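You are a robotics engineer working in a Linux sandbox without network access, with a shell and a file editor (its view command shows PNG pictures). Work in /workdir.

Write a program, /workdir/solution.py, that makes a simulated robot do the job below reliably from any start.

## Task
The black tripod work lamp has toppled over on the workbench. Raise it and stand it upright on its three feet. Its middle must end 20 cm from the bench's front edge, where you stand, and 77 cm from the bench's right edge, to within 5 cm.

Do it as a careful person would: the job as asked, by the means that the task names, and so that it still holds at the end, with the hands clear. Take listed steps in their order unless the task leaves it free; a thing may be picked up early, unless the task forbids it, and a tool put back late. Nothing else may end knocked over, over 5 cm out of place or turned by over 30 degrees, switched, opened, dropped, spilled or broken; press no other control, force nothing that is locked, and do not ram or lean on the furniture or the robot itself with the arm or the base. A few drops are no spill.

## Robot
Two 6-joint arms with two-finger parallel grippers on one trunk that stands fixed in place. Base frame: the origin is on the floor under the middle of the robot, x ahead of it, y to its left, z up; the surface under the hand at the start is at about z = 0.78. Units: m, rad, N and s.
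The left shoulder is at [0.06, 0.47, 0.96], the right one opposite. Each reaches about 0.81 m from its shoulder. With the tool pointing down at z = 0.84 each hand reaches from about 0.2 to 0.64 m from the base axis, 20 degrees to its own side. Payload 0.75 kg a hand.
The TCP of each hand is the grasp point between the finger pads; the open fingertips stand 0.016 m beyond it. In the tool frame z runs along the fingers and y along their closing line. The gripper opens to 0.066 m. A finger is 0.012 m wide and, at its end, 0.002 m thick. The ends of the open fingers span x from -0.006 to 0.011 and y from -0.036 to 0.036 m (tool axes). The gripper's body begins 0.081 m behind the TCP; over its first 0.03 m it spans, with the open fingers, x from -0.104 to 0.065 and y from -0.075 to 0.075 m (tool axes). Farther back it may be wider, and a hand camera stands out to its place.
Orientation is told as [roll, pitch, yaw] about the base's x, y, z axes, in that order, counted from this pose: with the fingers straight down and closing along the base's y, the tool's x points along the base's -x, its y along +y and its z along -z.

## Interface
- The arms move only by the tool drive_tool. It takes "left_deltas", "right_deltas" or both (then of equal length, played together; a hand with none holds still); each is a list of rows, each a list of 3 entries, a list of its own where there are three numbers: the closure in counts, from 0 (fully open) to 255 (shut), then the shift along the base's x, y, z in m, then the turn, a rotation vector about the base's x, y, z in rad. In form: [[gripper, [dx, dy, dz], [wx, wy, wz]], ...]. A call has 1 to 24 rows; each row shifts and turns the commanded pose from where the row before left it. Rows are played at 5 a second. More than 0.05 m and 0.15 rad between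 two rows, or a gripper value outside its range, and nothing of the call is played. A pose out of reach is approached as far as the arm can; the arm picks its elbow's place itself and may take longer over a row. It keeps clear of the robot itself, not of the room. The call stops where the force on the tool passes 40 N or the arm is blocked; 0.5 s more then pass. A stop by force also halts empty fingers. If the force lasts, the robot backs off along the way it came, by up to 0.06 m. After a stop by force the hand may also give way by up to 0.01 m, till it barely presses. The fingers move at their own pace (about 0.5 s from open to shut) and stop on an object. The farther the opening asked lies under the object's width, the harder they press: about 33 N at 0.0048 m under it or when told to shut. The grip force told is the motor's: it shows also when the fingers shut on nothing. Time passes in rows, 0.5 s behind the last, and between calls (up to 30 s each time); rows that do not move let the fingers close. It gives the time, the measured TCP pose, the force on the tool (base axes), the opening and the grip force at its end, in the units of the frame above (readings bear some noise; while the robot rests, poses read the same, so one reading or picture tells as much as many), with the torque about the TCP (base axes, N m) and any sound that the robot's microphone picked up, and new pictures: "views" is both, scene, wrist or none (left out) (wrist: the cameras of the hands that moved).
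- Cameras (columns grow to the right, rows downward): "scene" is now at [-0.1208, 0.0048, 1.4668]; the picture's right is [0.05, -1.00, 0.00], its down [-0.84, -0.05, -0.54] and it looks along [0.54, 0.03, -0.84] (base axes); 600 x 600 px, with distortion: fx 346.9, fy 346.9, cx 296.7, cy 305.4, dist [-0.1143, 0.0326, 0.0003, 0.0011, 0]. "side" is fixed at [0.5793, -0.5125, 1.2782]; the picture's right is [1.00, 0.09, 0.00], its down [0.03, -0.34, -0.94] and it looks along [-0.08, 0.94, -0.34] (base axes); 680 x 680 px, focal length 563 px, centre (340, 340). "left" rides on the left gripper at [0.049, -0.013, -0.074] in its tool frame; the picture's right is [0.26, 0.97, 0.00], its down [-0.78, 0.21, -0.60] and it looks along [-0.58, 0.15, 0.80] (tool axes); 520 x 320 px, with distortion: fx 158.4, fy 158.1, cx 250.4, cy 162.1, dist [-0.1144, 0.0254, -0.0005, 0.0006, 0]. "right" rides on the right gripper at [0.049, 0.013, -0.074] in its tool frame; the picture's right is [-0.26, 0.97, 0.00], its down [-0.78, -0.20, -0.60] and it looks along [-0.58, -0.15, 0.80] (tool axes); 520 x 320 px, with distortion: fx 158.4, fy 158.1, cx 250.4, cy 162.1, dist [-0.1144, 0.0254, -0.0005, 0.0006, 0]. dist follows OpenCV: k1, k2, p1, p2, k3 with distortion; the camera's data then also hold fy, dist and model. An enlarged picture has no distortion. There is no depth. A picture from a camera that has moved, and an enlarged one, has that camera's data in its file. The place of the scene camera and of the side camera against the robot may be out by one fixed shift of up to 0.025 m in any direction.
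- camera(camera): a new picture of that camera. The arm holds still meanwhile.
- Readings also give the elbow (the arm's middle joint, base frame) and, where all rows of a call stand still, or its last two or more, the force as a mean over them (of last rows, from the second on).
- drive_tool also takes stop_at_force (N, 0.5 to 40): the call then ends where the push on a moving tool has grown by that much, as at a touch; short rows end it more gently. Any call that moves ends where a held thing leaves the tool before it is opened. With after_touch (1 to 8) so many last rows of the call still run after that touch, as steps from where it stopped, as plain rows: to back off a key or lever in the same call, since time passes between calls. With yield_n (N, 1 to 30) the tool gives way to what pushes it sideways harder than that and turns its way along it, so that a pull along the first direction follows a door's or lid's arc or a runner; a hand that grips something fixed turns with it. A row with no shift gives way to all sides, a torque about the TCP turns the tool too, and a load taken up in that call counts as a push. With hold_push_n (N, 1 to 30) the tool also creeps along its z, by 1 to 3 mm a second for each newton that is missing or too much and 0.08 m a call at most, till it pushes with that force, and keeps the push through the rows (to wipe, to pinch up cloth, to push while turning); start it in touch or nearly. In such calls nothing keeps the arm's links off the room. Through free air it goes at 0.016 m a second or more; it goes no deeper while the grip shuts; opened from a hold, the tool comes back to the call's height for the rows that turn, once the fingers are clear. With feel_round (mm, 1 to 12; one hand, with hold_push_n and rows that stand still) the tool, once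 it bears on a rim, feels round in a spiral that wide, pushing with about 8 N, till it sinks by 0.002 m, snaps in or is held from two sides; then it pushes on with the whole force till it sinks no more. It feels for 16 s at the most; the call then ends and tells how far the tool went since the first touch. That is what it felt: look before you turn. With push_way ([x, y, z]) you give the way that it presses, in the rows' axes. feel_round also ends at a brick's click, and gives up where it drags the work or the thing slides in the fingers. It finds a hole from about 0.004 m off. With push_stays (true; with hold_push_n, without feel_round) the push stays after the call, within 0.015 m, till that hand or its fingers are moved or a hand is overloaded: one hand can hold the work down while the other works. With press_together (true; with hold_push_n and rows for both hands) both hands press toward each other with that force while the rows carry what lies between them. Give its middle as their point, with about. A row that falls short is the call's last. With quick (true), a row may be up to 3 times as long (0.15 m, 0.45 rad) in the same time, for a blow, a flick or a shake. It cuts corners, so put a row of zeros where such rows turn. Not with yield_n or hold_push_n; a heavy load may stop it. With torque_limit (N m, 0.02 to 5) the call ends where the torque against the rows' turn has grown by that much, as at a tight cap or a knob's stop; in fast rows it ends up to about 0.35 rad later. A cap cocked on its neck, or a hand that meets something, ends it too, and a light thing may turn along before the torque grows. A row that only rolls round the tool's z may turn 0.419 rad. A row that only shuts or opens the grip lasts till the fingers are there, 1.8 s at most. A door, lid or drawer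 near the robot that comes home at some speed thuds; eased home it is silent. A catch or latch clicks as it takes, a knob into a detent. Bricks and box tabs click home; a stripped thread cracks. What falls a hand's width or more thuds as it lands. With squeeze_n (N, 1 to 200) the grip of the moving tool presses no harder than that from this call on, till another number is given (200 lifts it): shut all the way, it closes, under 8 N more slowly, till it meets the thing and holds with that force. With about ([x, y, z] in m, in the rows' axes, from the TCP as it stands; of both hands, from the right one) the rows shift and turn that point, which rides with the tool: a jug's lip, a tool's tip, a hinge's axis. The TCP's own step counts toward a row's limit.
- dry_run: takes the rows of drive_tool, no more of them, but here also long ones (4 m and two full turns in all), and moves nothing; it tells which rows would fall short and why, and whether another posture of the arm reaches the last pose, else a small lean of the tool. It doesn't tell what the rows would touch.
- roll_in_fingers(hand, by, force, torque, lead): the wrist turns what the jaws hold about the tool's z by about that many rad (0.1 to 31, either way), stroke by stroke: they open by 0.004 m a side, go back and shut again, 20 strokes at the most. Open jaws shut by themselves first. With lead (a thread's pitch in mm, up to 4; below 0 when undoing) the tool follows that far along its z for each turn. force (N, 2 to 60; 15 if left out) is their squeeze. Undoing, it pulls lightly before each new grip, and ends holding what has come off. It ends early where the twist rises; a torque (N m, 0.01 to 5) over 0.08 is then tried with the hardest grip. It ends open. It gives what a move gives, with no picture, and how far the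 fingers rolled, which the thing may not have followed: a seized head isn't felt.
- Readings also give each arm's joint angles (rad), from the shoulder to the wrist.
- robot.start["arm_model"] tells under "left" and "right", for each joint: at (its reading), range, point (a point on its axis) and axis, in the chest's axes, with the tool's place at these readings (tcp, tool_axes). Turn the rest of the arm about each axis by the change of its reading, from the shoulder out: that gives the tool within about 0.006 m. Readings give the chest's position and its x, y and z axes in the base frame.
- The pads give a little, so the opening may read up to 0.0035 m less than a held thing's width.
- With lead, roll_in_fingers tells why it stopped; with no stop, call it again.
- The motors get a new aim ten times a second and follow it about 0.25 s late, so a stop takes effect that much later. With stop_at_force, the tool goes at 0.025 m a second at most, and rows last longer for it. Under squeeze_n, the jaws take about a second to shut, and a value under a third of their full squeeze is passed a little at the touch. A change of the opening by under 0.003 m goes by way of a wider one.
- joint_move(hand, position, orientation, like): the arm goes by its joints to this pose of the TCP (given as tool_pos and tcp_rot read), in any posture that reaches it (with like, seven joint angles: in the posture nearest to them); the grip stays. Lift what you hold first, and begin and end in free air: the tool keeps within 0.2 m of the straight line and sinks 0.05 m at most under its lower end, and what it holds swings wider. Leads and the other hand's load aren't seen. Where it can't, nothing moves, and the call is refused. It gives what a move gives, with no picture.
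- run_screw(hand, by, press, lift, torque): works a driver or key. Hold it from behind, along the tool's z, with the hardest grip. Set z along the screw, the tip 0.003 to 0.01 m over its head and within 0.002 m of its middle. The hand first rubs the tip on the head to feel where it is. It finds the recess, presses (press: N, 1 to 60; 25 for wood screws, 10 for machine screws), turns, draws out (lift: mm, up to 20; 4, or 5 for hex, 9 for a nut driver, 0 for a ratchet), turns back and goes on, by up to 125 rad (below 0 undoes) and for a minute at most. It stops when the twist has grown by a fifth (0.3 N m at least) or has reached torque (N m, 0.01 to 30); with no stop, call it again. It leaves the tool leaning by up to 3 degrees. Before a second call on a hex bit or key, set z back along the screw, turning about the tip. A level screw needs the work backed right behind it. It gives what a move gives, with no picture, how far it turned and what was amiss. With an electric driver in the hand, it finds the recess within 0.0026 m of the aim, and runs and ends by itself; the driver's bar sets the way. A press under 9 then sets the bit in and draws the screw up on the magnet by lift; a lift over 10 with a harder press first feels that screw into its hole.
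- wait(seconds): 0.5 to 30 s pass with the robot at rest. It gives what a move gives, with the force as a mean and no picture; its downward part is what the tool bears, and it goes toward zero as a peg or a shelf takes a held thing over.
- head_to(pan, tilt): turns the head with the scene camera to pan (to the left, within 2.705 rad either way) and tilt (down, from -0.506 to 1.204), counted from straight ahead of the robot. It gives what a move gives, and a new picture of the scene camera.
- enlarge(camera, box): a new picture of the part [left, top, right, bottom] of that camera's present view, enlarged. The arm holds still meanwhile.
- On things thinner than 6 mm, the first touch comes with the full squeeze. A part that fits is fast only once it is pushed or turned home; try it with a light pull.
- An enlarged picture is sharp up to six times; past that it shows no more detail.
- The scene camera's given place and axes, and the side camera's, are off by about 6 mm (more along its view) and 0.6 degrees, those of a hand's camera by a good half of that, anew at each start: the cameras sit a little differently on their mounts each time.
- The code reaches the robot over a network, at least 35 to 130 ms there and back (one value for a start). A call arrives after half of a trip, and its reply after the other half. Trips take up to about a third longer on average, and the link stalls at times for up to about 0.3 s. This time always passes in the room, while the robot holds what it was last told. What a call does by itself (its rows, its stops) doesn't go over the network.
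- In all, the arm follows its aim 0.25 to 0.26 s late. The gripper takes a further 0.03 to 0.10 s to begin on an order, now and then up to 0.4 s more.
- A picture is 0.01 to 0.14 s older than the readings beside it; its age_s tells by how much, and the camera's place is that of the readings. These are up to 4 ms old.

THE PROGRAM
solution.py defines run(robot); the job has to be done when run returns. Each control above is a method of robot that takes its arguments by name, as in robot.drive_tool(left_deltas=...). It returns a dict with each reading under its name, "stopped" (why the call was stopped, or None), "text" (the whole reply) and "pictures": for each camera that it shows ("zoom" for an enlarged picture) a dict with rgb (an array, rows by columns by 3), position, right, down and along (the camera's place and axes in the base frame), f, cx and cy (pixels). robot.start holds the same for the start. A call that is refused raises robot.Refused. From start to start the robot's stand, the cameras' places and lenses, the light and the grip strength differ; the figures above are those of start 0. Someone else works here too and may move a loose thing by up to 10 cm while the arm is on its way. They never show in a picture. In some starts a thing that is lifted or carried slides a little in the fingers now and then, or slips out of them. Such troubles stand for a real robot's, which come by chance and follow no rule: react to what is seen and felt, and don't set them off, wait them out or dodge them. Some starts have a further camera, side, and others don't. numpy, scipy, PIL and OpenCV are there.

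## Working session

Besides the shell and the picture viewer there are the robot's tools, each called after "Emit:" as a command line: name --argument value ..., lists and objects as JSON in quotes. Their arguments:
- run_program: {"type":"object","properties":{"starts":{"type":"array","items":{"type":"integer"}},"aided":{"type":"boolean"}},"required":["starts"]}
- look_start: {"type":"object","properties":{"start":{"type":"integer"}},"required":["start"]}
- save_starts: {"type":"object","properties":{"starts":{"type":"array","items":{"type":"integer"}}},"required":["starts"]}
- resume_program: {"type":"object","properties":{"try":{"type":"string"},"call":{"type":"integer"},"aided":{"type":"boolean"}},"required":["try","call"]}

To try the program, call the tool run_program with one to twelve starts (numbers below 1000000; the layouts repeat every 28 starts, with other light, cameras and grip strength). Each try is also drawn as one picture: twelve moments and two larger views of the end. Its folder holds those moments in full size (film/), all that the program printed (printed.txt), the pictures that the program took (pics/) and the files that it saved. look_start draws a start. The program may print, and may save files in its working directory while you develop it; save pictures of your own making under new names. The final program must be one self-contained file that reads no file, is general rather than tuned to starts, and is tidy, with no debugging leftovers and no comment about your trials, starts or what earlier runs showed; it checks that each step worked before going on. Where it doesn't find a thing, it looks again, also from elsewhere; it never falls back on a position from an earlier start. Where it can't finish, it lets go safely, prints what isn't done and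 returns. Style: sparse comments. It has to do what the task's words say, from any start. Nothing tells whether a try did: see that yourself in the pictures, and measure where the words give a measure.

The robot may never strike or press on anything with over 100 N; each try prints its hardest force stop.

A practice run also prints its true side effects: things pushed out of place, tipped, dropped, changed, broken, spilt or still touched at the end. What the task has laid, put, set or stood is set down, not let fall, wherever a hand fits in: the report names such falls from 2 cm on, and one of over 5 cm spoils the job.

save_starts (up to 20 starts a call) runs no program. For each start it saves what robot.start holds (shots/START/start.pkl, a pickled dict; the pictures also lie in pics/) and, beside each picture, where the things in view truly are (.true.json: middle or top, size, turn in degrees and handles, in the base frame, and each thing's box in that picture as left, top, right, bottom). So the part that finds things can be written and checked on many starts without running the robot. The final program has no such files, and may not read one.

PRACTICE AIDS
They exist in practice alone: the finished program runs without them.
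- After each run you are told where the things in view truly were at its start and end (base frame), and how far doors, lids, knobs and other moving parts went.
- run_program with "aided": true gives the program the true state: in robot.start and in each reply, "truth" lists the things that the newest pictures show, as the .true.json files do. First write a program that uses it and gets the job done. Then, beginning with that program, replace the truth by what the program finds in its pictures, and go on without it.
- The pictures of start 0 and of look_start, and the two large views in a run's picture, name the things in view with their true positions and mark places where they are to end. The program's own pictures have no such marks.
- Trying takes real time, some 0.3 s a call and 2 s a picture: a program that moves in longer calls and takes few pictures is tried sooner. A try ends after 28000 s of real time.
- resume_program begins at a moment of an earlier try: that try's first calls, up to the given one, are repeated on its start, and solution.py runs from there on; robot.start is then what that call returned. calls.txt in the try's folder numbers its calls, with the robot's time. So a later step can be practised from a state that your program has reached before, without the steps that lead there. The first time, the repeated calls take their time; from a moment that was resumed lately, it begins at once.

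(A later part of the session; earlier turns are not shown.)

View /workdir/runs/023_start53/film.png

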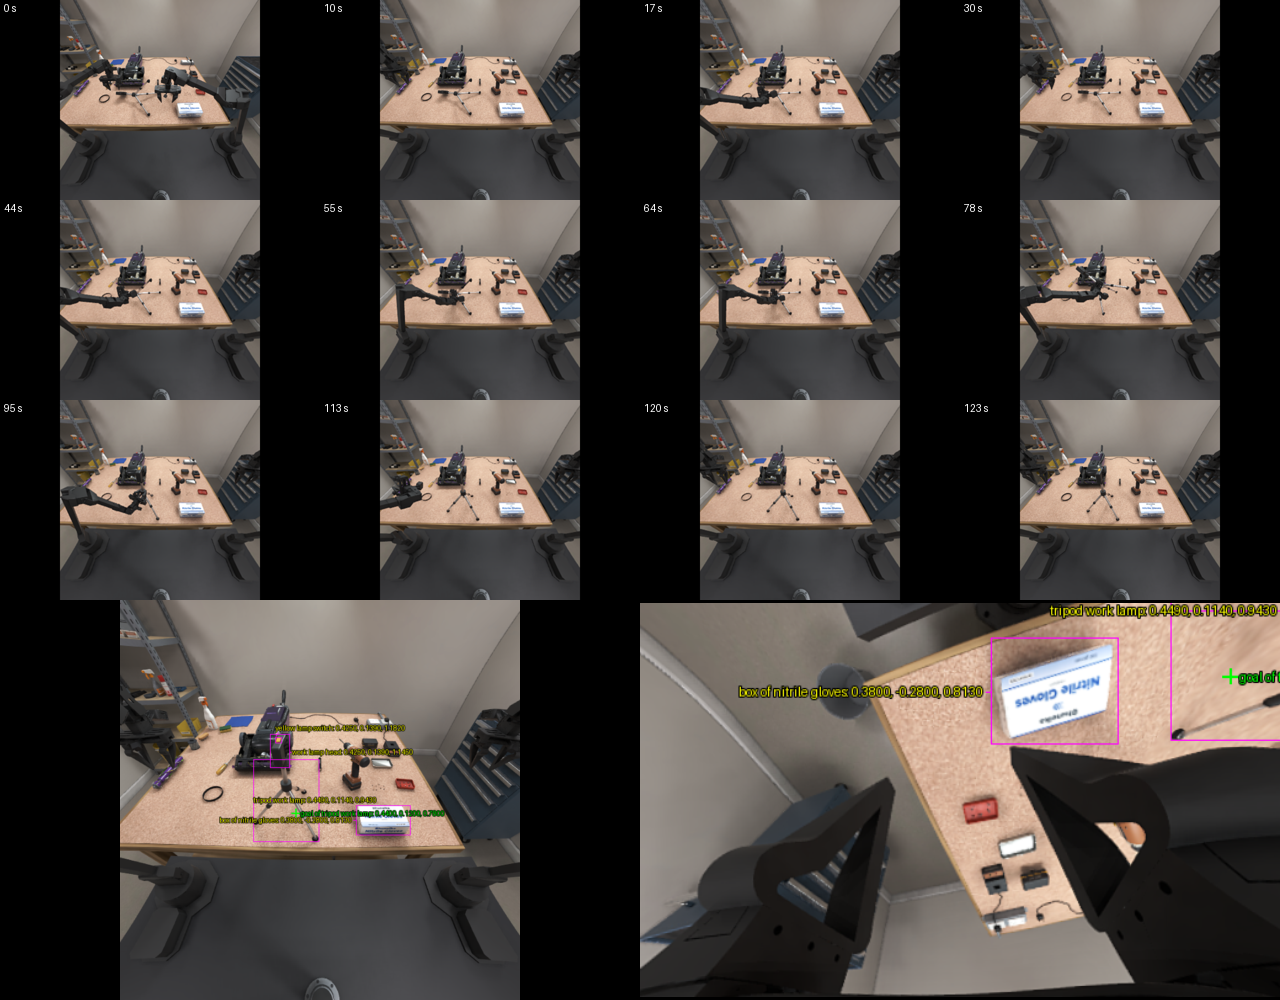

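Emit:
run_program --starts '[1064,2165,3266,4367,5468,6569,7670,8771,9872,10973,12074,13175]' --aided false

```text
start 1064: the program ran to its end; ended at 102 s after 49 calls; force stops 0; side effects: none; picture: runs/024_start1064/film.png
truly, at the start (base frame, m): tripod work lamp middle [0.575, 0.244, 0.856], turned 1.0 degrees; bench front edge top [0.38, 0.25, 0.78], turned -90.0 degrees; box of nitrile gloves middle [0.38, -0.23, 0.813], turned -90.0 degrees; brown cordless drill middle [0.636, -0.136, 0.916], turned 25.0 degrees; yellow direction slider middle [0.659, -0.126, 0.951], slid to 0.0 (shut -0.005, open 0.005); drill trigger middle [0.673, -0.119, 0.934], slid to -0.0 (shut 0.0, open 0.008); drill clutch ring middle [0.702, -0.106, 0.978], turned to 60.0 degrees (shut 0.0, open 120.0); brown-band battery middle [0.655, -0.127, 0.811], turned 25.0 degrees
truly, at the end (base frame, m): tripod work lamp middle [0.451, 0.161, 0.943], turned -105.0 degrees; bench front edge top [0.38, 0.25, 0.78], turned -90.0 degrees; yellow lamp switch middle [0.423, 0.181, 1.182], turned to -12.0 degrees (shut -12.0, open 12.0); work lamp head middle [0.423, 0.181, 1.145], turned to 0.3 degrees (shut 0.0, open 50.0)
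truly, parts that move: yellow direction slider slides from -5 (shut) to 5 (open) mm: 0 at the start, 0 to 0 on the way, 0 at the end; drill trigger slides from 0 (shut) to 8 (open) mm: -0 at the start, -0 to -0 on the way, -0 at the end; drill clutch ring turns from 0 (shut) to 120 (open) degrees: 60 at the start, 60 to 60 on the way, 60 at the end; work lamp head turns from 0 (shut) to 50 (open) degrees: -0 at the start, -0 to 0.3 on the way, 0.3 at the end; yellow lamp switch turns from -12 (shut) to 12 (open) degrees: -12 at the start, -12 to -12 on the way, -12 at the end; worn bristle barrel turns from 0 (shut) to 360 (open) degrees: -0 at the start, -0 to -0 on the way, -0 at the end; white height cam turns from 0 (shut) to 180 (open) degrees: 0 at the start, 0 to 0 on the way, 0 at the end; east vacuum wheel turns from 0 (shut) to 360 (open) degrees: 0 at the start, 0 to 0 on the way, 0 at the end
Done: the lamp stands 0.1 cm from its place.

start 2165: the program ran to its end; ended at 98 s after 49 calls; force stops 0; side effects: none; picture: runs/024_start2165/film.png
truly, at the start (base frame, m): tripod work lamp middle [0.575, 0.244, 0.856], turned 1.0 degrees; bench front edge top [0.38, 0.25, 0.78], turned -90.0 degrees; box of nitrile gloves middle [0.38, -0.23, 0.813], turned -90.0 degrees; brown cordless drill middle [0.636, -0.136, 0.916], turned 25.0 degrees; drill trigger middle [0.673, -0.119, 0.934], slid to -0.0 (shut 0.0, open 0.008); drill clutch ring middle [0.702, -0.106, 0.978], turned to 60.0 degrees (shut 0.0, open 120.0); work lamp head middle [0.601, 0.446, 0.83], turned to -0.0 degrees (shut 0.0, open 50.0)
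truly, at the end (base frame, m): tripod work lamp middle [0.452, 0.167, 0.943], turned -95.0 degrees; bench front edge top [0.38, 0.25, 0.78], turned -90.0 degrees; yellow lamp switch middle [0.421, 0.182, 1.182], turned to -12.0 degrees (shut -12.0, open 12.0); work lamp head middle [0.421, 0.182, 1.145], turned to 0.3 degrees (shut 0.0, open 50.0); box of nitrile gloves middle [0.38, -0.23, 0.813], turned -90.0 degrees
truly, parts that move: drill trigger slides from 0 (shut) to 8 (open) mm: -0 at the start, -0 to -0 on the way, -0 at the end; drill clutch ring turns from 0 (shut) to 120 (open) degrees: 60 at the start, 60 to 60 on the way, 60 at the end; work lamp head turns from 0 (shut) to 50 (open) degrees: -0 at the start, -0 to 0.3 on the way, 0.3 at the end; worn bristle barrel turns from 0 (shut) to 360 (open) degrees: -0 at the start, -0 to -0 on the way, -0 at the end; white height cam turns from 0 (shut) to 180 (open) degrees: 0 at the start, 0 to 0 on the way, 0 at the end; east vacuum wheel turns from 0 (shut) to 360 (open) degrees: 0 at the start, 0 to 0 on the way, 0 at the end; drill chuck turns from 0 (shut) to 360 (open) degrees: 0 at the start, 0 to 0 on the way, 0 at the end; yellow lamp switch turns from -12 (shut) to 12 (open) degrees: -12 at the start, -12 to -12 on the way, -12 at the end
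Done: the lamp stands 0.0 cm from its place.

start 3266: the program ran to its end; ended at 95 s after 48 calls; force stops 0; side effects: none; picture: runs/024_start3266/film.png
truly, at the start (base frame, m): tripod work lamp middle [0.575, 0.244, 0.856], turned 1.0 degrees; bench front edge top [0.38, 0.25, 0.78], turned -90.0 degrees; box of nitrile gloves middle [0.38, -0.23, 0.813], turned -90.0 degrees; spare screw middle [0.634, -0.46, 0.787], turned 43.0 degrees; spare screw middle [0.639, -0.436, 0.787], turned -23.0 degrees; spare screw middle [0.641, -0.413, 0.787], turned -89.0 degrees; red screw tray middle [0.65, -0.44, 0.79], turned -96.0 degrees; work lamp head middle [0.601, 0.446, 0.83], turned to -0.0 degrees (shut 0.0, open 50.0); spare screw middle [0.665, -0.445, 0.787], turned 178.0 degrees; spare screw middle [0.66, -0.417, 0.787], turned 111.0 degrees; brown cordless drill middle [0.636, -0.136, 0.916], turned 25.0 degrees; yellow direction slider middle [0.659, -0.126, 0.951], slid to 0.0 (shut -0.005, open 0.005)
truly, at the end (base frame, m): tripod work lamp middle [0.455, 0.17, 0.943], turned -95.0 degrees; bench front edge top [0.38, 0.25, 0.78], turned -90.0 degrees; work lamp head middle [0.423, 0.184, 1.145], turned to 0.3 degrees (shut 0.0, open 50.0); yellow lamp switch middle [0.423, 0.184, 1.182], turned to -12.0 degrees (shut -12.0, open 12.0); box of nitrile gloves middle [0.38, -0.23, 0.813], turned -90.0 degrees
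truly, parts that move: work lamp head turns from 0 (shut) to 50 (open) degrees: -0 at the start, -0 to 0.3 on the way, 0.3 at the end; yellow direction slider slides from -5 (shut) to 5 (open) mm: 0 at the start, 0 to 0 on the way, 0 at the end; worn bristle barrel turns from 0 (shut) to 360 (open) degrees: -0 at the start, -0 to -0 on the way, -0 at the end; white height cam turns from 0 (shut) to 180 (open) degrees: 0 at the start, 0 to 0 on the way, 0 at the end; east vacuum wheel turns from 0 (shut) to 360 (open) degrees: 0 at the start, 0 to 0 on the way, 0 at the end; drill trigger slides from 0 (shut) to 8 (open) mm: -0 at the start, -0 to -0 on the way, -0 at the end; drill chuck turns from 0 (shut) to 360 (open) degrees: 0 at the start, 0 to 0 on the way, 0 at the end; drill clutch ring turns from 0 (shut) to 120 (open) degrees: 60 at the start, 60 to 60 on the way, 60 at the end
Done: the lamp stands 0.2 cm from its place.

start 4367: the program ran to its end; ended at 109 s after 51 calls; force stops 0; side effects: none; picture: runs/024_start4367/film.png
truly, at the start (base frame, m): tripod work lamp middle [0.575, 0.194, 0.856], turned 1.0 degrees; bench front edge top [0.38, 0.2, 0.78], turned -90.0 degrees; box of nitrile gloves middle [0.38, -0.28, 0.813], turned -90.0 degrees; brown cordless drill middle [0.636, -0.186, 0.916], turned 25.0 degrees; drill trigger middle [0.673, -0.169, 0.934], slid to -0.0 (shut 0.0, open 0.008); work lamp head middle [0.601, 0.396, 0.83], turned to -0.0 degrees (shut 0.0, open 50.0); drill clutch ring middle [0.702, -0.156, 0.978], turned to 60.0 degrees (shut 0.0, open 120.0)
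truly, at the end (base frame, m): tripod work lamp middle [0.452, 0.119, 0.943], turned -115.0 degrees; bench front edge top [0.38, 0.2, 0.78], turned -90.0 degrees; yellow lamp switch middle [0.427, 0.144, 1.182], turned to -12.0 degrees (shut -12.0, open 12.0); work lamp head middle [0.428, 0.143, 1.145], turned to 0.2 degrees (shut 0.0, open 50.0); box of nitrile gloves middle [0.38, -0.28, 0.813], turned -90.0 degrees
truly, parts that move: drill trigger slides from 0 (shut) to 8 (open) mm: -0 at the start, -0 to -0 on the way, -0 at the end; work lamp head turns from 0 (shut) to 50 (open) degrees: -0 at the start, -0 to 0.2 on the way, 0.2 at the end; drill clutch ring turns from 0 (shut) to 120 (open) degrees: 60 at the start, 60 to 60 on the way, 60 at the end; worn bristle barrel turns from 0 (shut) to 360 (open) degrees: -0 at the start, -0 to -0 on the way, -0 at the end; white height cam turns from 0 (shut) to 180 (open) degrees: 0 at the start, 0 to 0 on the way, 0 at the end; east vacuum wheel turns from 0 (shut) to 360 (open) degrees: 0 at the start, 0 to 0 on the way, 0 at the end; drill chuck turns from 0 (shut) to 360 (open) degrees: 0 at the start, 0 to 0 on the way, 0 at the end; yellow lamp switch turns from -12 (shut) to 12 (open) degrees: -12 at the start, -12 to -12 on the way, -12 at the end
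Done: the lamp stands 0.3 cm from its place.

start 5468: the program ran to its end; ended at 103 s after 51 calls; force stops 0; side effects: none; picture: runs/024_start5468/film.png
truly, at the start (base frame, m): tripod work lamp middle [0.575, 0.194, 0.856], turned 1.0 degrees; bench front edge top [0.38, 0.2, 0.78], turned -90.0 degrees; work lamp head middle [0.601, 0.396, 0.83], turned to -0.0 degrees (shut 0.0, open 50.0); box of nitrile gloves middle [0.38, -0.28, 0.813], turned -90.0 degrees; brown cordless drill middle [0.636, -0.186, 0.916], turned 25.0 degrees; drill clutch ring middle [0.702, -0.156, 0.978], turned to 60.0 degrees (shut 0.0, open 120.0); new belt middle [0.575, 0.6, 0.786]
truly, at the end (base frame, m): tripod work lamp middle [0.449, 0.108, 0.943], turned -116.0 degrees; bench front edge top [0.38, 0.2, 0.78], turned -90.0 degrees; yellow lamp switch middle [0.425, 0.133, 1.182], turned to -12.0 degrees (shut -12.0, open 12.0); work lamp head middle [0.425, 0.133, 1.145], turned to 0.3 degrees (shut 0.0, open 50.0); box of nitrile gloves middle [0.38, -0.28, 0.813], turned -90.0 degrees
truly, parts that move: work lamp head turns from 0 (shut) to 50 (open) degrees: -0 at the start, -0 to 0.3 on the way, 0.3 at the end; drill clutch ring turns from 0 (shut) to 120 (open) degrees: 60 at the start, 60 to 60 on the way, 60 at the end; worn bristle barrel turns from 0 (shut) to 360 (open) degrees: -0 at the start, -0 to -0 on the way, -0 at the end; white height cam turns from 0 (shut) to 180 (open) degrees: 0 at the start, 0 to 0 on the way, 0 at the end; east vacuum wheel turns from 0 (shut) to 360 (open) degrees: 0 at the start, 0 to 0 on the way, 0 at the end; drill chuck turns from 0 (shut) to 360 (open) degrees: 0 at the start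, 0 to 0 on the way, 0 at the end; drill trigger slides from 0 (shut) to 8 (open) mm: -0 at the start, -0 to -0 on the way, -0 at the end; yellow lamp switch turns from -12 (shut) to 12 (open) degrees: -12 at the start, -12 to -12 on the way, -12 at the end
Done: the lamp stands 0.1 cm from its place.

start 6569: the program ran to its end; ended at 107 s after 50 calls; force stops 0; side effects: none; picture: runs/024_start6569/film.png
truly, at the start (base frame, m): tripod work lamp middle [0.575, 0.194, 0.856], turned 1.0 degrees; bench front edge top [0.38, 0.2, 0.78], turned -90.0 degrees; box of nitrile gloves middle [0.38, -0.28, 0.813], turned -90.0 degrees; brown cordless drill middle [0.636, -0.186, 0.916], turned 25.0 degrees; yellow direction slider middle [0.659, -0.176, 0.951], slid to 0.0 (shut -0.005, open 0.005); drill trigger middle [0.673, -0.169, 0.934], slid to -0.0 (shut 0.0, open 0.008); drill clutch ring middle [0.702, -0.156, 0.978], turned to 60.0 degrees (shut 0.0, open 120.0)
truly, at the end (base frame, m): tripod work lamp middle [0.449, 0.116, 0.943], turned -117.0 degrees; bench front edge top [0.38, 0.2, 0.78], turned -90.0 degrees; yellow lamp switch middle [0.425, 0.141, 1.182], turned to -12.0 degrees (shut -12.0, open 12.0); work lamp head middle [0.425, 0.141, 1.145], turned to 0.3 degrees (shut 0.0, open 50.0); box of nitrile gloves middle [0.38, -0.28, 0.813], turned -90.0 degrees
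truly, parts that move: yellow direction slider slides from -5 (shut) to 5 (open) mm: 0 at the start, 0 to 0 on the way, 0 at the end; drill trigger slides from 0 (shut) to 8 (open) mm: -0 at the start, -0 to -0 on the way, -0 at the end; drill clutch ring turns from 0 (shut) to 120 (open) degrees: 60 at the start, 60 to 60 on the way, 60 at the end; work lamp head turns from 0 (shut) to 50 (open) degrees: -0 at the start, -0 to 0.3 on the way, 0.3 at the end; yellow lamp switch turns from -12 (shut) to 12 (open) degrees: -12 at the start, -12 to -12 on the way, -12 at the end; worn bristle barrel turns from 0 (shut) to 360 (open) degrees: -0 at the start, -0 to -0 on the way, -0 at the end; white height cam turns from 0 (shut) to 180 (open) degrees: 0 at the start, 0 to 0 on the way, 0 at the end; drill chuck turns from 0 (shut) to 360 (open) degrees: 0 at the start, 0 to 0 on the way, 0 at the end
Done: the lamp stands 0.1 cm from its place.

start 7670: the program ran to its end; ended at 108 s after 49 calls; force stops 0; side effects: none; picture: runs/024_start7670/film.png
truly, at the start (base frame, m): tripod work lamp middle [0.575, 0.194, 0.856], turned 1.0 degrees; bench front edge top [0.38, 0.2, 0.78], turned -90.0 degrees; work lamp head middle [0.602, 0.396, 0.83], turned to -0.0 degrees (shut 0.0, open 50.0); box of nitrile gloves middle [0.38, -0.28, 0.813], turned -90.0 degrees; brown cordless drill middle [0.636, -0.186, 0.916], turned 25.0 degrees; drill clutch ring middle [0.702, -0.156, 0.978], turned to 60.0 degrees (shut 0.0, open 120.0); new belt middle [0.575, 0.6, 0.786]
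truly, at the end (base frame, m): tripod work lamp middle [0.455, 0.116, 0.943], turned -95.0 degrees; bench front edge top [0.38, 0.2, 0.78], turned -90.0 degrees; yellow lamp switch middle [0.423, 0.13, 1.182], turned to -12.0 degrees (shut -12.0, open 12.0); work lamp head middle [0.424, 0.13, 1.145], turned to 0.3 degrees (shut 0.0, open 50.0); box of nitrile gloves middle [0.38, -0.28, 0.813], turned -90.0 degrees
truly, parts that move: work lamp head turns from 0 (shut) to 50 (open) degrees: -0 at the start, -0 to 0.3 on the way, 0.3 at the end; drill clutch ring turns from 0 (shut) to 120 (open) degrees: 60 at the start, 60 to 60 on the way, 60 at the end; worn bristle barrel turns from 0 (shut) to 360 (open) degrees: -0 at the start, -0 to -0 on the way, -0 at the end; white height cam turns from 0 (shut) to 180 (open) degrees: 0 at the start, 0 to 0 on the way, 0 at the end; east vacuum wheel turns from 0 (shut) to 360 (open) degrees: 0 at the start, 0 to 0 on the way, 0 at the end; drill trigger slides from 0 (shut) to 8 (open) mm: -0 at the start, -0 to -0 on the way, -0 at the end; drill chuck turns from 0 (shut) to 360 (open) degrees: 0 at the start, 0 to 0 on the way, 0 at the end; yellow direction slider slides from -5 (shut) to 5 (open) mm: 0 at the start, 0 to 0 on the way, 0 at the end
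Done: the lamp stands 0.1 cm from its place.

start 8771: the program ran to its end; ended at 102 s after 50 calls; force stops 0; side effects: none; picture: runs/024_start8771/film.png
truly, at the start (base frame, m): tripod work lamp middle [0.525, 0.194, 0.856], turned 1.0 degrees; bench front edge top [0.33, 0.2, 0.78], turned -90.0 degrees; box of nitrile gloves middle [0.33, -0.28, 0.813], turned -90.0 degrees; work lamp head middle [0.552, 0.396, 0.83], turned to -0.0 degrees (shut 0.0, open 50.0); brown cordless drill middle [0.586, -0.186, 0.916], turned 25.0 degrees; yellow direction slider middle [0.609, -0.176, 0.951], slid to 0.0 (shut -0.005, open 0.005); yellow lamp switch middle [0.562, 0.432, 0.825], turned to -12.0 degrees (shut -12.0, open 12.0); drill trigger middle [0.623, -0.17, 0.934], slid to -0.0 (shut 0.0, open 0.008); drill clutch ring middle [0.652, -0.156, 0.978], turned to 60.0 degrees (shut 0.0, open 120.0); drill chuck middle [0.681, -0.142, 0.978], turned to 0.0 degrees (shut 0.0, open 360.0); brown-band battery middle [0.605, -0.178, 0.811], turned 25.0 degrees; new belt middle [0.525, 0.6, 0.786]
truly, at the end (base frame, m): tripod work lamp middle [0.391, 0.118, 0.943], turned -116.0 degrees; bench front edge top [0.33, 0.2, 0.78], turned -90.0 degrees; yellow lamp switch middle [0.367, 0.143, 1.182], turned to -12.0 degrees (shut -12.0, open 12.0); work lamp head middle [0.367, 0.143, 1.145], turned to 0.3 degrees (shut 0.0, open 50.0); box of nitrile gloves middle [0.33, -0.28, 0.813], turned -90.0 degrees; new belt middle [0.525, 0.6, 0.786]
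truly, parts that move: work lamp head turns from 0 (shut) to 50 (open) degrees: -0 at the start, -0 to 0.3 on the way, 0.3 at the end; yellow direction slider slides from -5 (shut) to 5 (open) mm: 0 at the start, 0 to 0 on the way, 0 at the end; yellow lamp switch turns from -12 (shut) to 12 (open) degrees: -12 at the start, -12 to -12 on the way, -12 at the end; drill trigger slides from 0 (shut) to 8 (open) mm: -0 at the start, -0 to -0 on the way, -0 at the end; drill clutch ring turns from 0 (shut) to 120 (open) degrees: 60 at the start, 60 to 60 on the way, 60 at the end; drill chuck turns from 0 (shut) to 360 (open) degrees: 0 at the start, 0 to 0 on the way, 0 at the end; worn bristle barrel turns from 0 (shut) to 360 (open) degrees: -0 at the start, -0 to -0 on the way, -0 at the end; white height cam turns from 0 (shut) to 180 (open) degrees: 0 at the start, 0 to 0 on the way, 0 at the end
Done: the lamp stands 0.3 cm from its place.

start 9872: the program ran to its end; ended at 102 s after 48 calls; force stops 0; side effects: none; picture: runs/024_start9872/film.png
truly, at the start (base frame, m): tripod work lamp middle [0.525, 0.194, 0.856], turned 1.0 degrees; bench front edge top [0.33, 0.2, 0.78], turned -90.0 degrees; work lamp head middle [0.551, 0.396, 0.83], turned to -0.0 degrees (shut 0.0, open 50.0); box of nitrile gloves middle [0.33, -0.28, 0.813], turned -90.0 degrees; brown cordless drill middle [0.586, -0.186, 0.916], turned 25.0 degrees; yellow direction slider middle [0.609, -0.176, 0.951], slid to 0.0 (shut -0.005, open 0.005); yellow lamp switch middle [0.562, 0.432, 0.825], turned to -12.0 degrees (shut -12.0, open 12.0); drill trigger middle [0.623, -0.169, 0.934], slid to -0.0 (shut 0.0, open 0.008); drill clutch ring middle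 [0.652, -0.156, 0.978], turned to 60.0 degrees (shut 0.0, open 120.0); drill chuck middle [0.681, -0.142, 0.978], turned to 0.0 degrees (shut 0.0, open 360.0); brown-band battery middle [0.605, -0.177, 0.811], turned 25.0 degrees
truly, at the end (base frame, m): tripod work lamp middle [0.392, 0.12, 0.943], turned -115.0 degrees; bench front edge top [0.33, 0.2, 0.78], turned -90.0 degrees; yellow lamp switch middle [0.367, 0.144, 1.182], turned to -12.0 degrees (shut -12.0, open 12.0); work lamp head middle [0.368, 0.144, 1.145], turned to 0.3 degrees (shut 0.0, open 50.0); box of nitrile gloves middle [0.33, -0.28, 0.813], turned -90.0 degrees; new belt middle [0.525, 0.6, 0.786]
truly, parts that move: work lamp head turns from 0 (shut) to 50 (open) degrees: -0 at the start, -0 to 0.3 on the way, 0.3 at the end; yellow direction slider slides from -5 (shut) to 5 (open) mm: 0 at the start, 0 to 0 on the way, 0 at the end; yellow lamp switch turns from -12 (shut) to 12 (open) degrees: -12 at the start, -12 to -12 on the way, -12 at the end; drill trigger slides from 0 (shut) to 8 (open) mm: -0 at the start, -0 to -0 on the way, -0 at the end; drill clutch ring turns from 0 (shut) to 120 (open) degrees: 60 at the start, 60 to 60 on the way, 60 at the end; drill chuck turns from 0 (shut) to 360 (open) degrees: 0 at the start, 0 to 0 on the way, 0 at the end; worn bristle barrel turns from 0 (shut) to 360 (open) degrees: -0 at the start, -0 to -0 on the way, -0 at the end; white height cam turns from 0 (shut) to 180 (open) degrees: 0 at the start, 0 to 0 on the way, 0 at the end
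Done: the lamp stands 0.3 cm from its place.

start 10973: the program ran to its end; ended at 109 s after 51 calls; force stops 0; side effects: none; picture: runs/024_start10973/film.png
truly, at the start (base frame, m): tripod work lamp middle [0.575, 0.194, 0.856], turned 1.0 degrees; bench front edge top [0.38, 0.2, 0.78], turned -90.0 degrees; box of nitrile gloves middle [0.38, -0.28, 0.813], turned -90.0 degrees; brown cordless drill middle [0.636, -0.186, 0.916], turned 25.0 degrees; work lamp head middle [0.601, 0.396, 0.83], turned to -0.0 degrees (shut 0.0, open 50.0); drill trigger middle [0.673, -0.169, 0.934], slid to -0.0 (shut 0.0, open 0.008); drill clutch ring middle [0.702, -0.156, 0.978], turned to 60.0 degrees (shut 0.0, open 120.0)
truly, at the end (base frame, m): tripod work lamp middle [0.45, 0.111, 0.943], turned -115.0 degrees; bench front edge top [0.38, 0.2, 0.78], turned -90.0 degrees; yellow lamp switch middle [0.425, 0.136, 1.182], turned to -12.0 degrees (shut -12.0, open 12.0); work lamp head middle [0.426, 0.136, 1.145], turned to 0.3 degrees (shut 0.0, open 50.0); box of nitrile gloves middle [0.38, -0.28, 0.813], turned -90.0 degrees
truly, parts that move: work lamp head turns from 0 (shut) to 50 (open) degrees: -0 at the start, -0 to 0.3 on the way, 0.3 at the end; drill trigger slides from 0 (shut) to 8 (open) mm: -0 at the start, -0 to -0 on the way, -0 at the end; drill clutch ring turns from 0 (shut) to 120 (open) degrees: 60 at the start, 60 to 60 on the way, 60 at the end; worn bristle barrel turns from 0 (shut) to 360 (open) degrees: -0 at the start, -0 to -0 on the way, -0 at the end; white height cam turns from 0 (shut) to 180 (open) degrees: 0 at the start, 0 to 0 on the way, 0 at the end; east vacuum wheel turns from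 0 (shut) to 360 (open) degrees: 0 at the start, 0 to 0 on the way, 0 at the end; drill chuck turns from 0 (shut) to 360 (open) degrees: 0 at the start, 0 to 0 on the way, 0 at the end; yellow lamp switch turns from -12 (shut) to 12 (open) degrees: -12 at the start, -12 to -12 on the way, -12 at the end
Done: the lamp stands 0.1 cm from its place.

start 12074: the program ran to its end; ended at 100 s after 50 calls; force stops 0; side effects: none; picture: runs/024_start12074/film.png
truly, at the start (base frame, m): tripod work lamp middle [0.575, 0.244, 0.856], turned 1.0 degrees; bench front edge top [0.38, 0.25, 0.78], turned -90.0 degrees; box of nitrile gloves middle [0.38, -0.23, 0.813], turned -90.0 degrees; red screw tray middle [0.65, -0.44, 0.79], turned -96.0 degrees; work lamp head middle [0.601, 0.446, 0.83], turned to -0.0 degrees (shut 0.0, open 50.0); brown cordless drill middle [0.636, -0.136, 0.916], turned 25.0 degrees; yellow direction slider middle [0.659, -0.126, 0.951], slid to 0.0 (shut -0.005, open 0.005)
truly, at the end (base frame, m): tripod work lamp middle [0.455, 0.165, 0.943], turned -96.0 degrees; bench front edge top [0.38, 0.25, 0.78], turned -90.0 degrees; yellow lamp switch middle [0.423, 0.18, 1.182], turned to -12.0 degrees (shut -12.0, open 12.0); work lamp head middle [0.424, 0.18, 1.145], turned to 0.3 degrees (shut 0.0, open 50.0); box of nitrile gloves middle [0.38, -0.23, 0.813], turned -90.0 degrees
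truly, parts that move: work lamp head turns from 0 (shut) to 50 (open) degrees: -0 at the start, -0 to 0.3 on the way, 0.3 at the end; yellow direction slider slides from -5 (shut) to 5 (open) mm: 0 at the start, 0 to 0 on the way, 0 at the end; worn bristle barrel turns from 0 (shut) to 360 (open) degrees: -0 at the start, -0 to -0 on the way, -0 at the end; white height cam turns from 0 (shut) to 180 (open) degrees: 0 at the start, 0 to 0 on the way, 0 at the end; east vacuum wheel turns from 0 (shut) to 360 (open) degrees: 0 at the start, 0 to 0 on the way, 0 at the end; torch tail button slides from 0 (shut) to 2 (open) mm: -0 at the start, -0 to -0 on the way, -0 at the end; drill trigger slides from 0 (shut) to 8 (open) mm: -0 at the start, -0 to -0 on the way, -0 at the end; drill clutch ring turns from 0 (shut) to 120 (open) degrees: 60 at the start, 60 to 60 on the way, 60 at the end
Done: the lamp stands 0.3 cm from its place.

start 13175: the program ran to its end; ended at 100 s after 49 calls; force stops 0; side effects: none; picture: runs/024_start13175/film.png
truly, at the start (base frame, m): tripod work lamp middle [0.575, 0.244, 0.856], turned 1.0 degrees; bench front edge top [0.38, 0.25, 0.78], turned -90.0 degrees; box of nitrile gloves middle [0.38, -0.23, 0.813], turned -90.0 degrees; work lamp head middle [0.601, 0.446, 0.83], turned to -0.0 degrees (shut 0.0, open 50.0); yellow lamp switch middle [0.612, 0.482, 0.825], turned to -12.0 degrees (shut -12.0, open 12.0); brown cordless drill middle [0.636, -0.136, 0.916], turned 25.0 degrees; yellow direction slider middle [0.659, -0.126, 0.951], slid to 0.0 (shut -0.005, open 0.005); drill trigger middle [0.673, -0.119, 0.934], slid to -0.0 (shut 0.0, open 0.008); new belt middle [0.575, 0.65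, 0.786]; drill clutch ring middle [0.702, -0.106, 0.978], turned to 60.0 degrees (shut 0.0, open 120.0)
truly, at the end (base frame, m): tripod work lamp middle [0.453, 0.161, 0.943], turned -95.0 degrees; bench front edge top [0.38, 0.25, 0.78], turned -90.0 degrees; yellow lamp switch middle [0.422, 0.176, 1.182], turned to -12.0 degrees (shut -12.0, open 12.0); work lamp head middle [0.422, 0.176, 1.145], turned to 0.3 degrees (shut 0.0, open 50.0)
truly, parts that move: work lamp head turns from 0 (shut) to 50 (open) degrees: -0 at the start, -0 to 0.3 on the way, 0.3 at the end; yellow lamp switch turns from -12 (shut) to 12 (open) degrees: -12 at the start, -12 to -12 on the way, -12 at the end; yellow direction slider slides from -5 (shut) to 5 (open) mm: 0 at the start, 0 to 0 on the way, 0 at the end; drill trigger slides from 0 (shut) to 8 (open) mm: -0 at the start, -0 to -0 on the way, -0 at the end; drill clutch ring turns from 0 (shut) to 120 (open) degrees: 60 at the start, 60 to 60 on the way, 60 at the end; worn bristle barrel turns from 0 (shut) to 360 (open) degrees: -0 at the start, -0 to -0 on the way, -0 at the end; white height cam turns from 0 (shut) to 180 (open) degrees: 0 at the start, 0 to 0 on the way, 0 at the end; east vacuum wheel turns from 0 (shut) to 360 (open) degrees: 0 at the start, 0 to 0 on the way, 0 at the end
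Done: the lamp stands 0.2 cm from its place.
```

```bash
cd /workdir && md5sum solution.py final_v1.py && grep -c "" solution.py && grep -n '#' solution.py | grep -v -- '-----' ; cat runs/02[34]_*/printed.txt | sort | uniq -c
```

```text
55d70964251a5b2dfc41fc86236011cb  solution.py
55d70964251a5b2dfc41fc86236011cb  final_v1.py
1032
97:# Lamp frame: origin between the soles, z up the column. The legs look alike after a third of a turn.
130:        # Between the column and the centre of a box round the three feet.
378:    # The switch misleads if the head has been tipped since it was last seen.
466:# The open hand as balls in the tool frame: fingers, rail, camera, bracket and wrist.
490:        # In a straighter arm the joints' friction reads as a push that stops the move.
608:# The spans of the way up in which the lamp is turned, tilted, and shifted along x and y.
769:    # -- looking
873:    # -- moving
      1 Done: the lamp stands 0.0 cm from its place.
      9 Done: the lamp stands 0.1 cm from its place.
      6 Done: the lamp stands 0.2 cm from its place.
      7 Done: the lamp stands 0.3 cm from its place.
      1 Done: the lamp stands 0.6 cm from its place.
      1 Trying again: the hand's camera does not show the lamp where it was.
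```

View /workdir/runs/024_start13175/film.png

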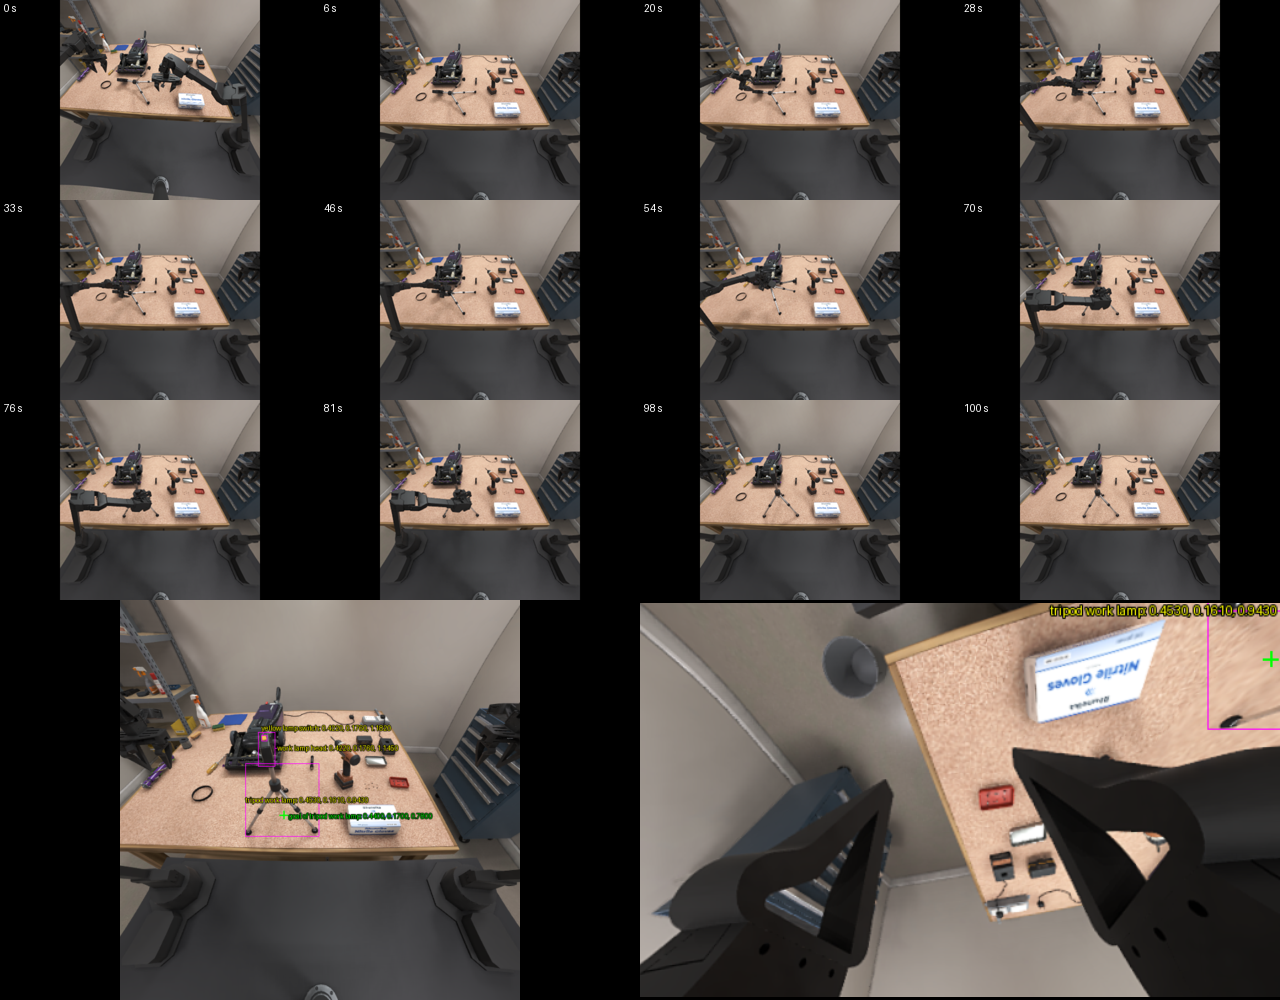

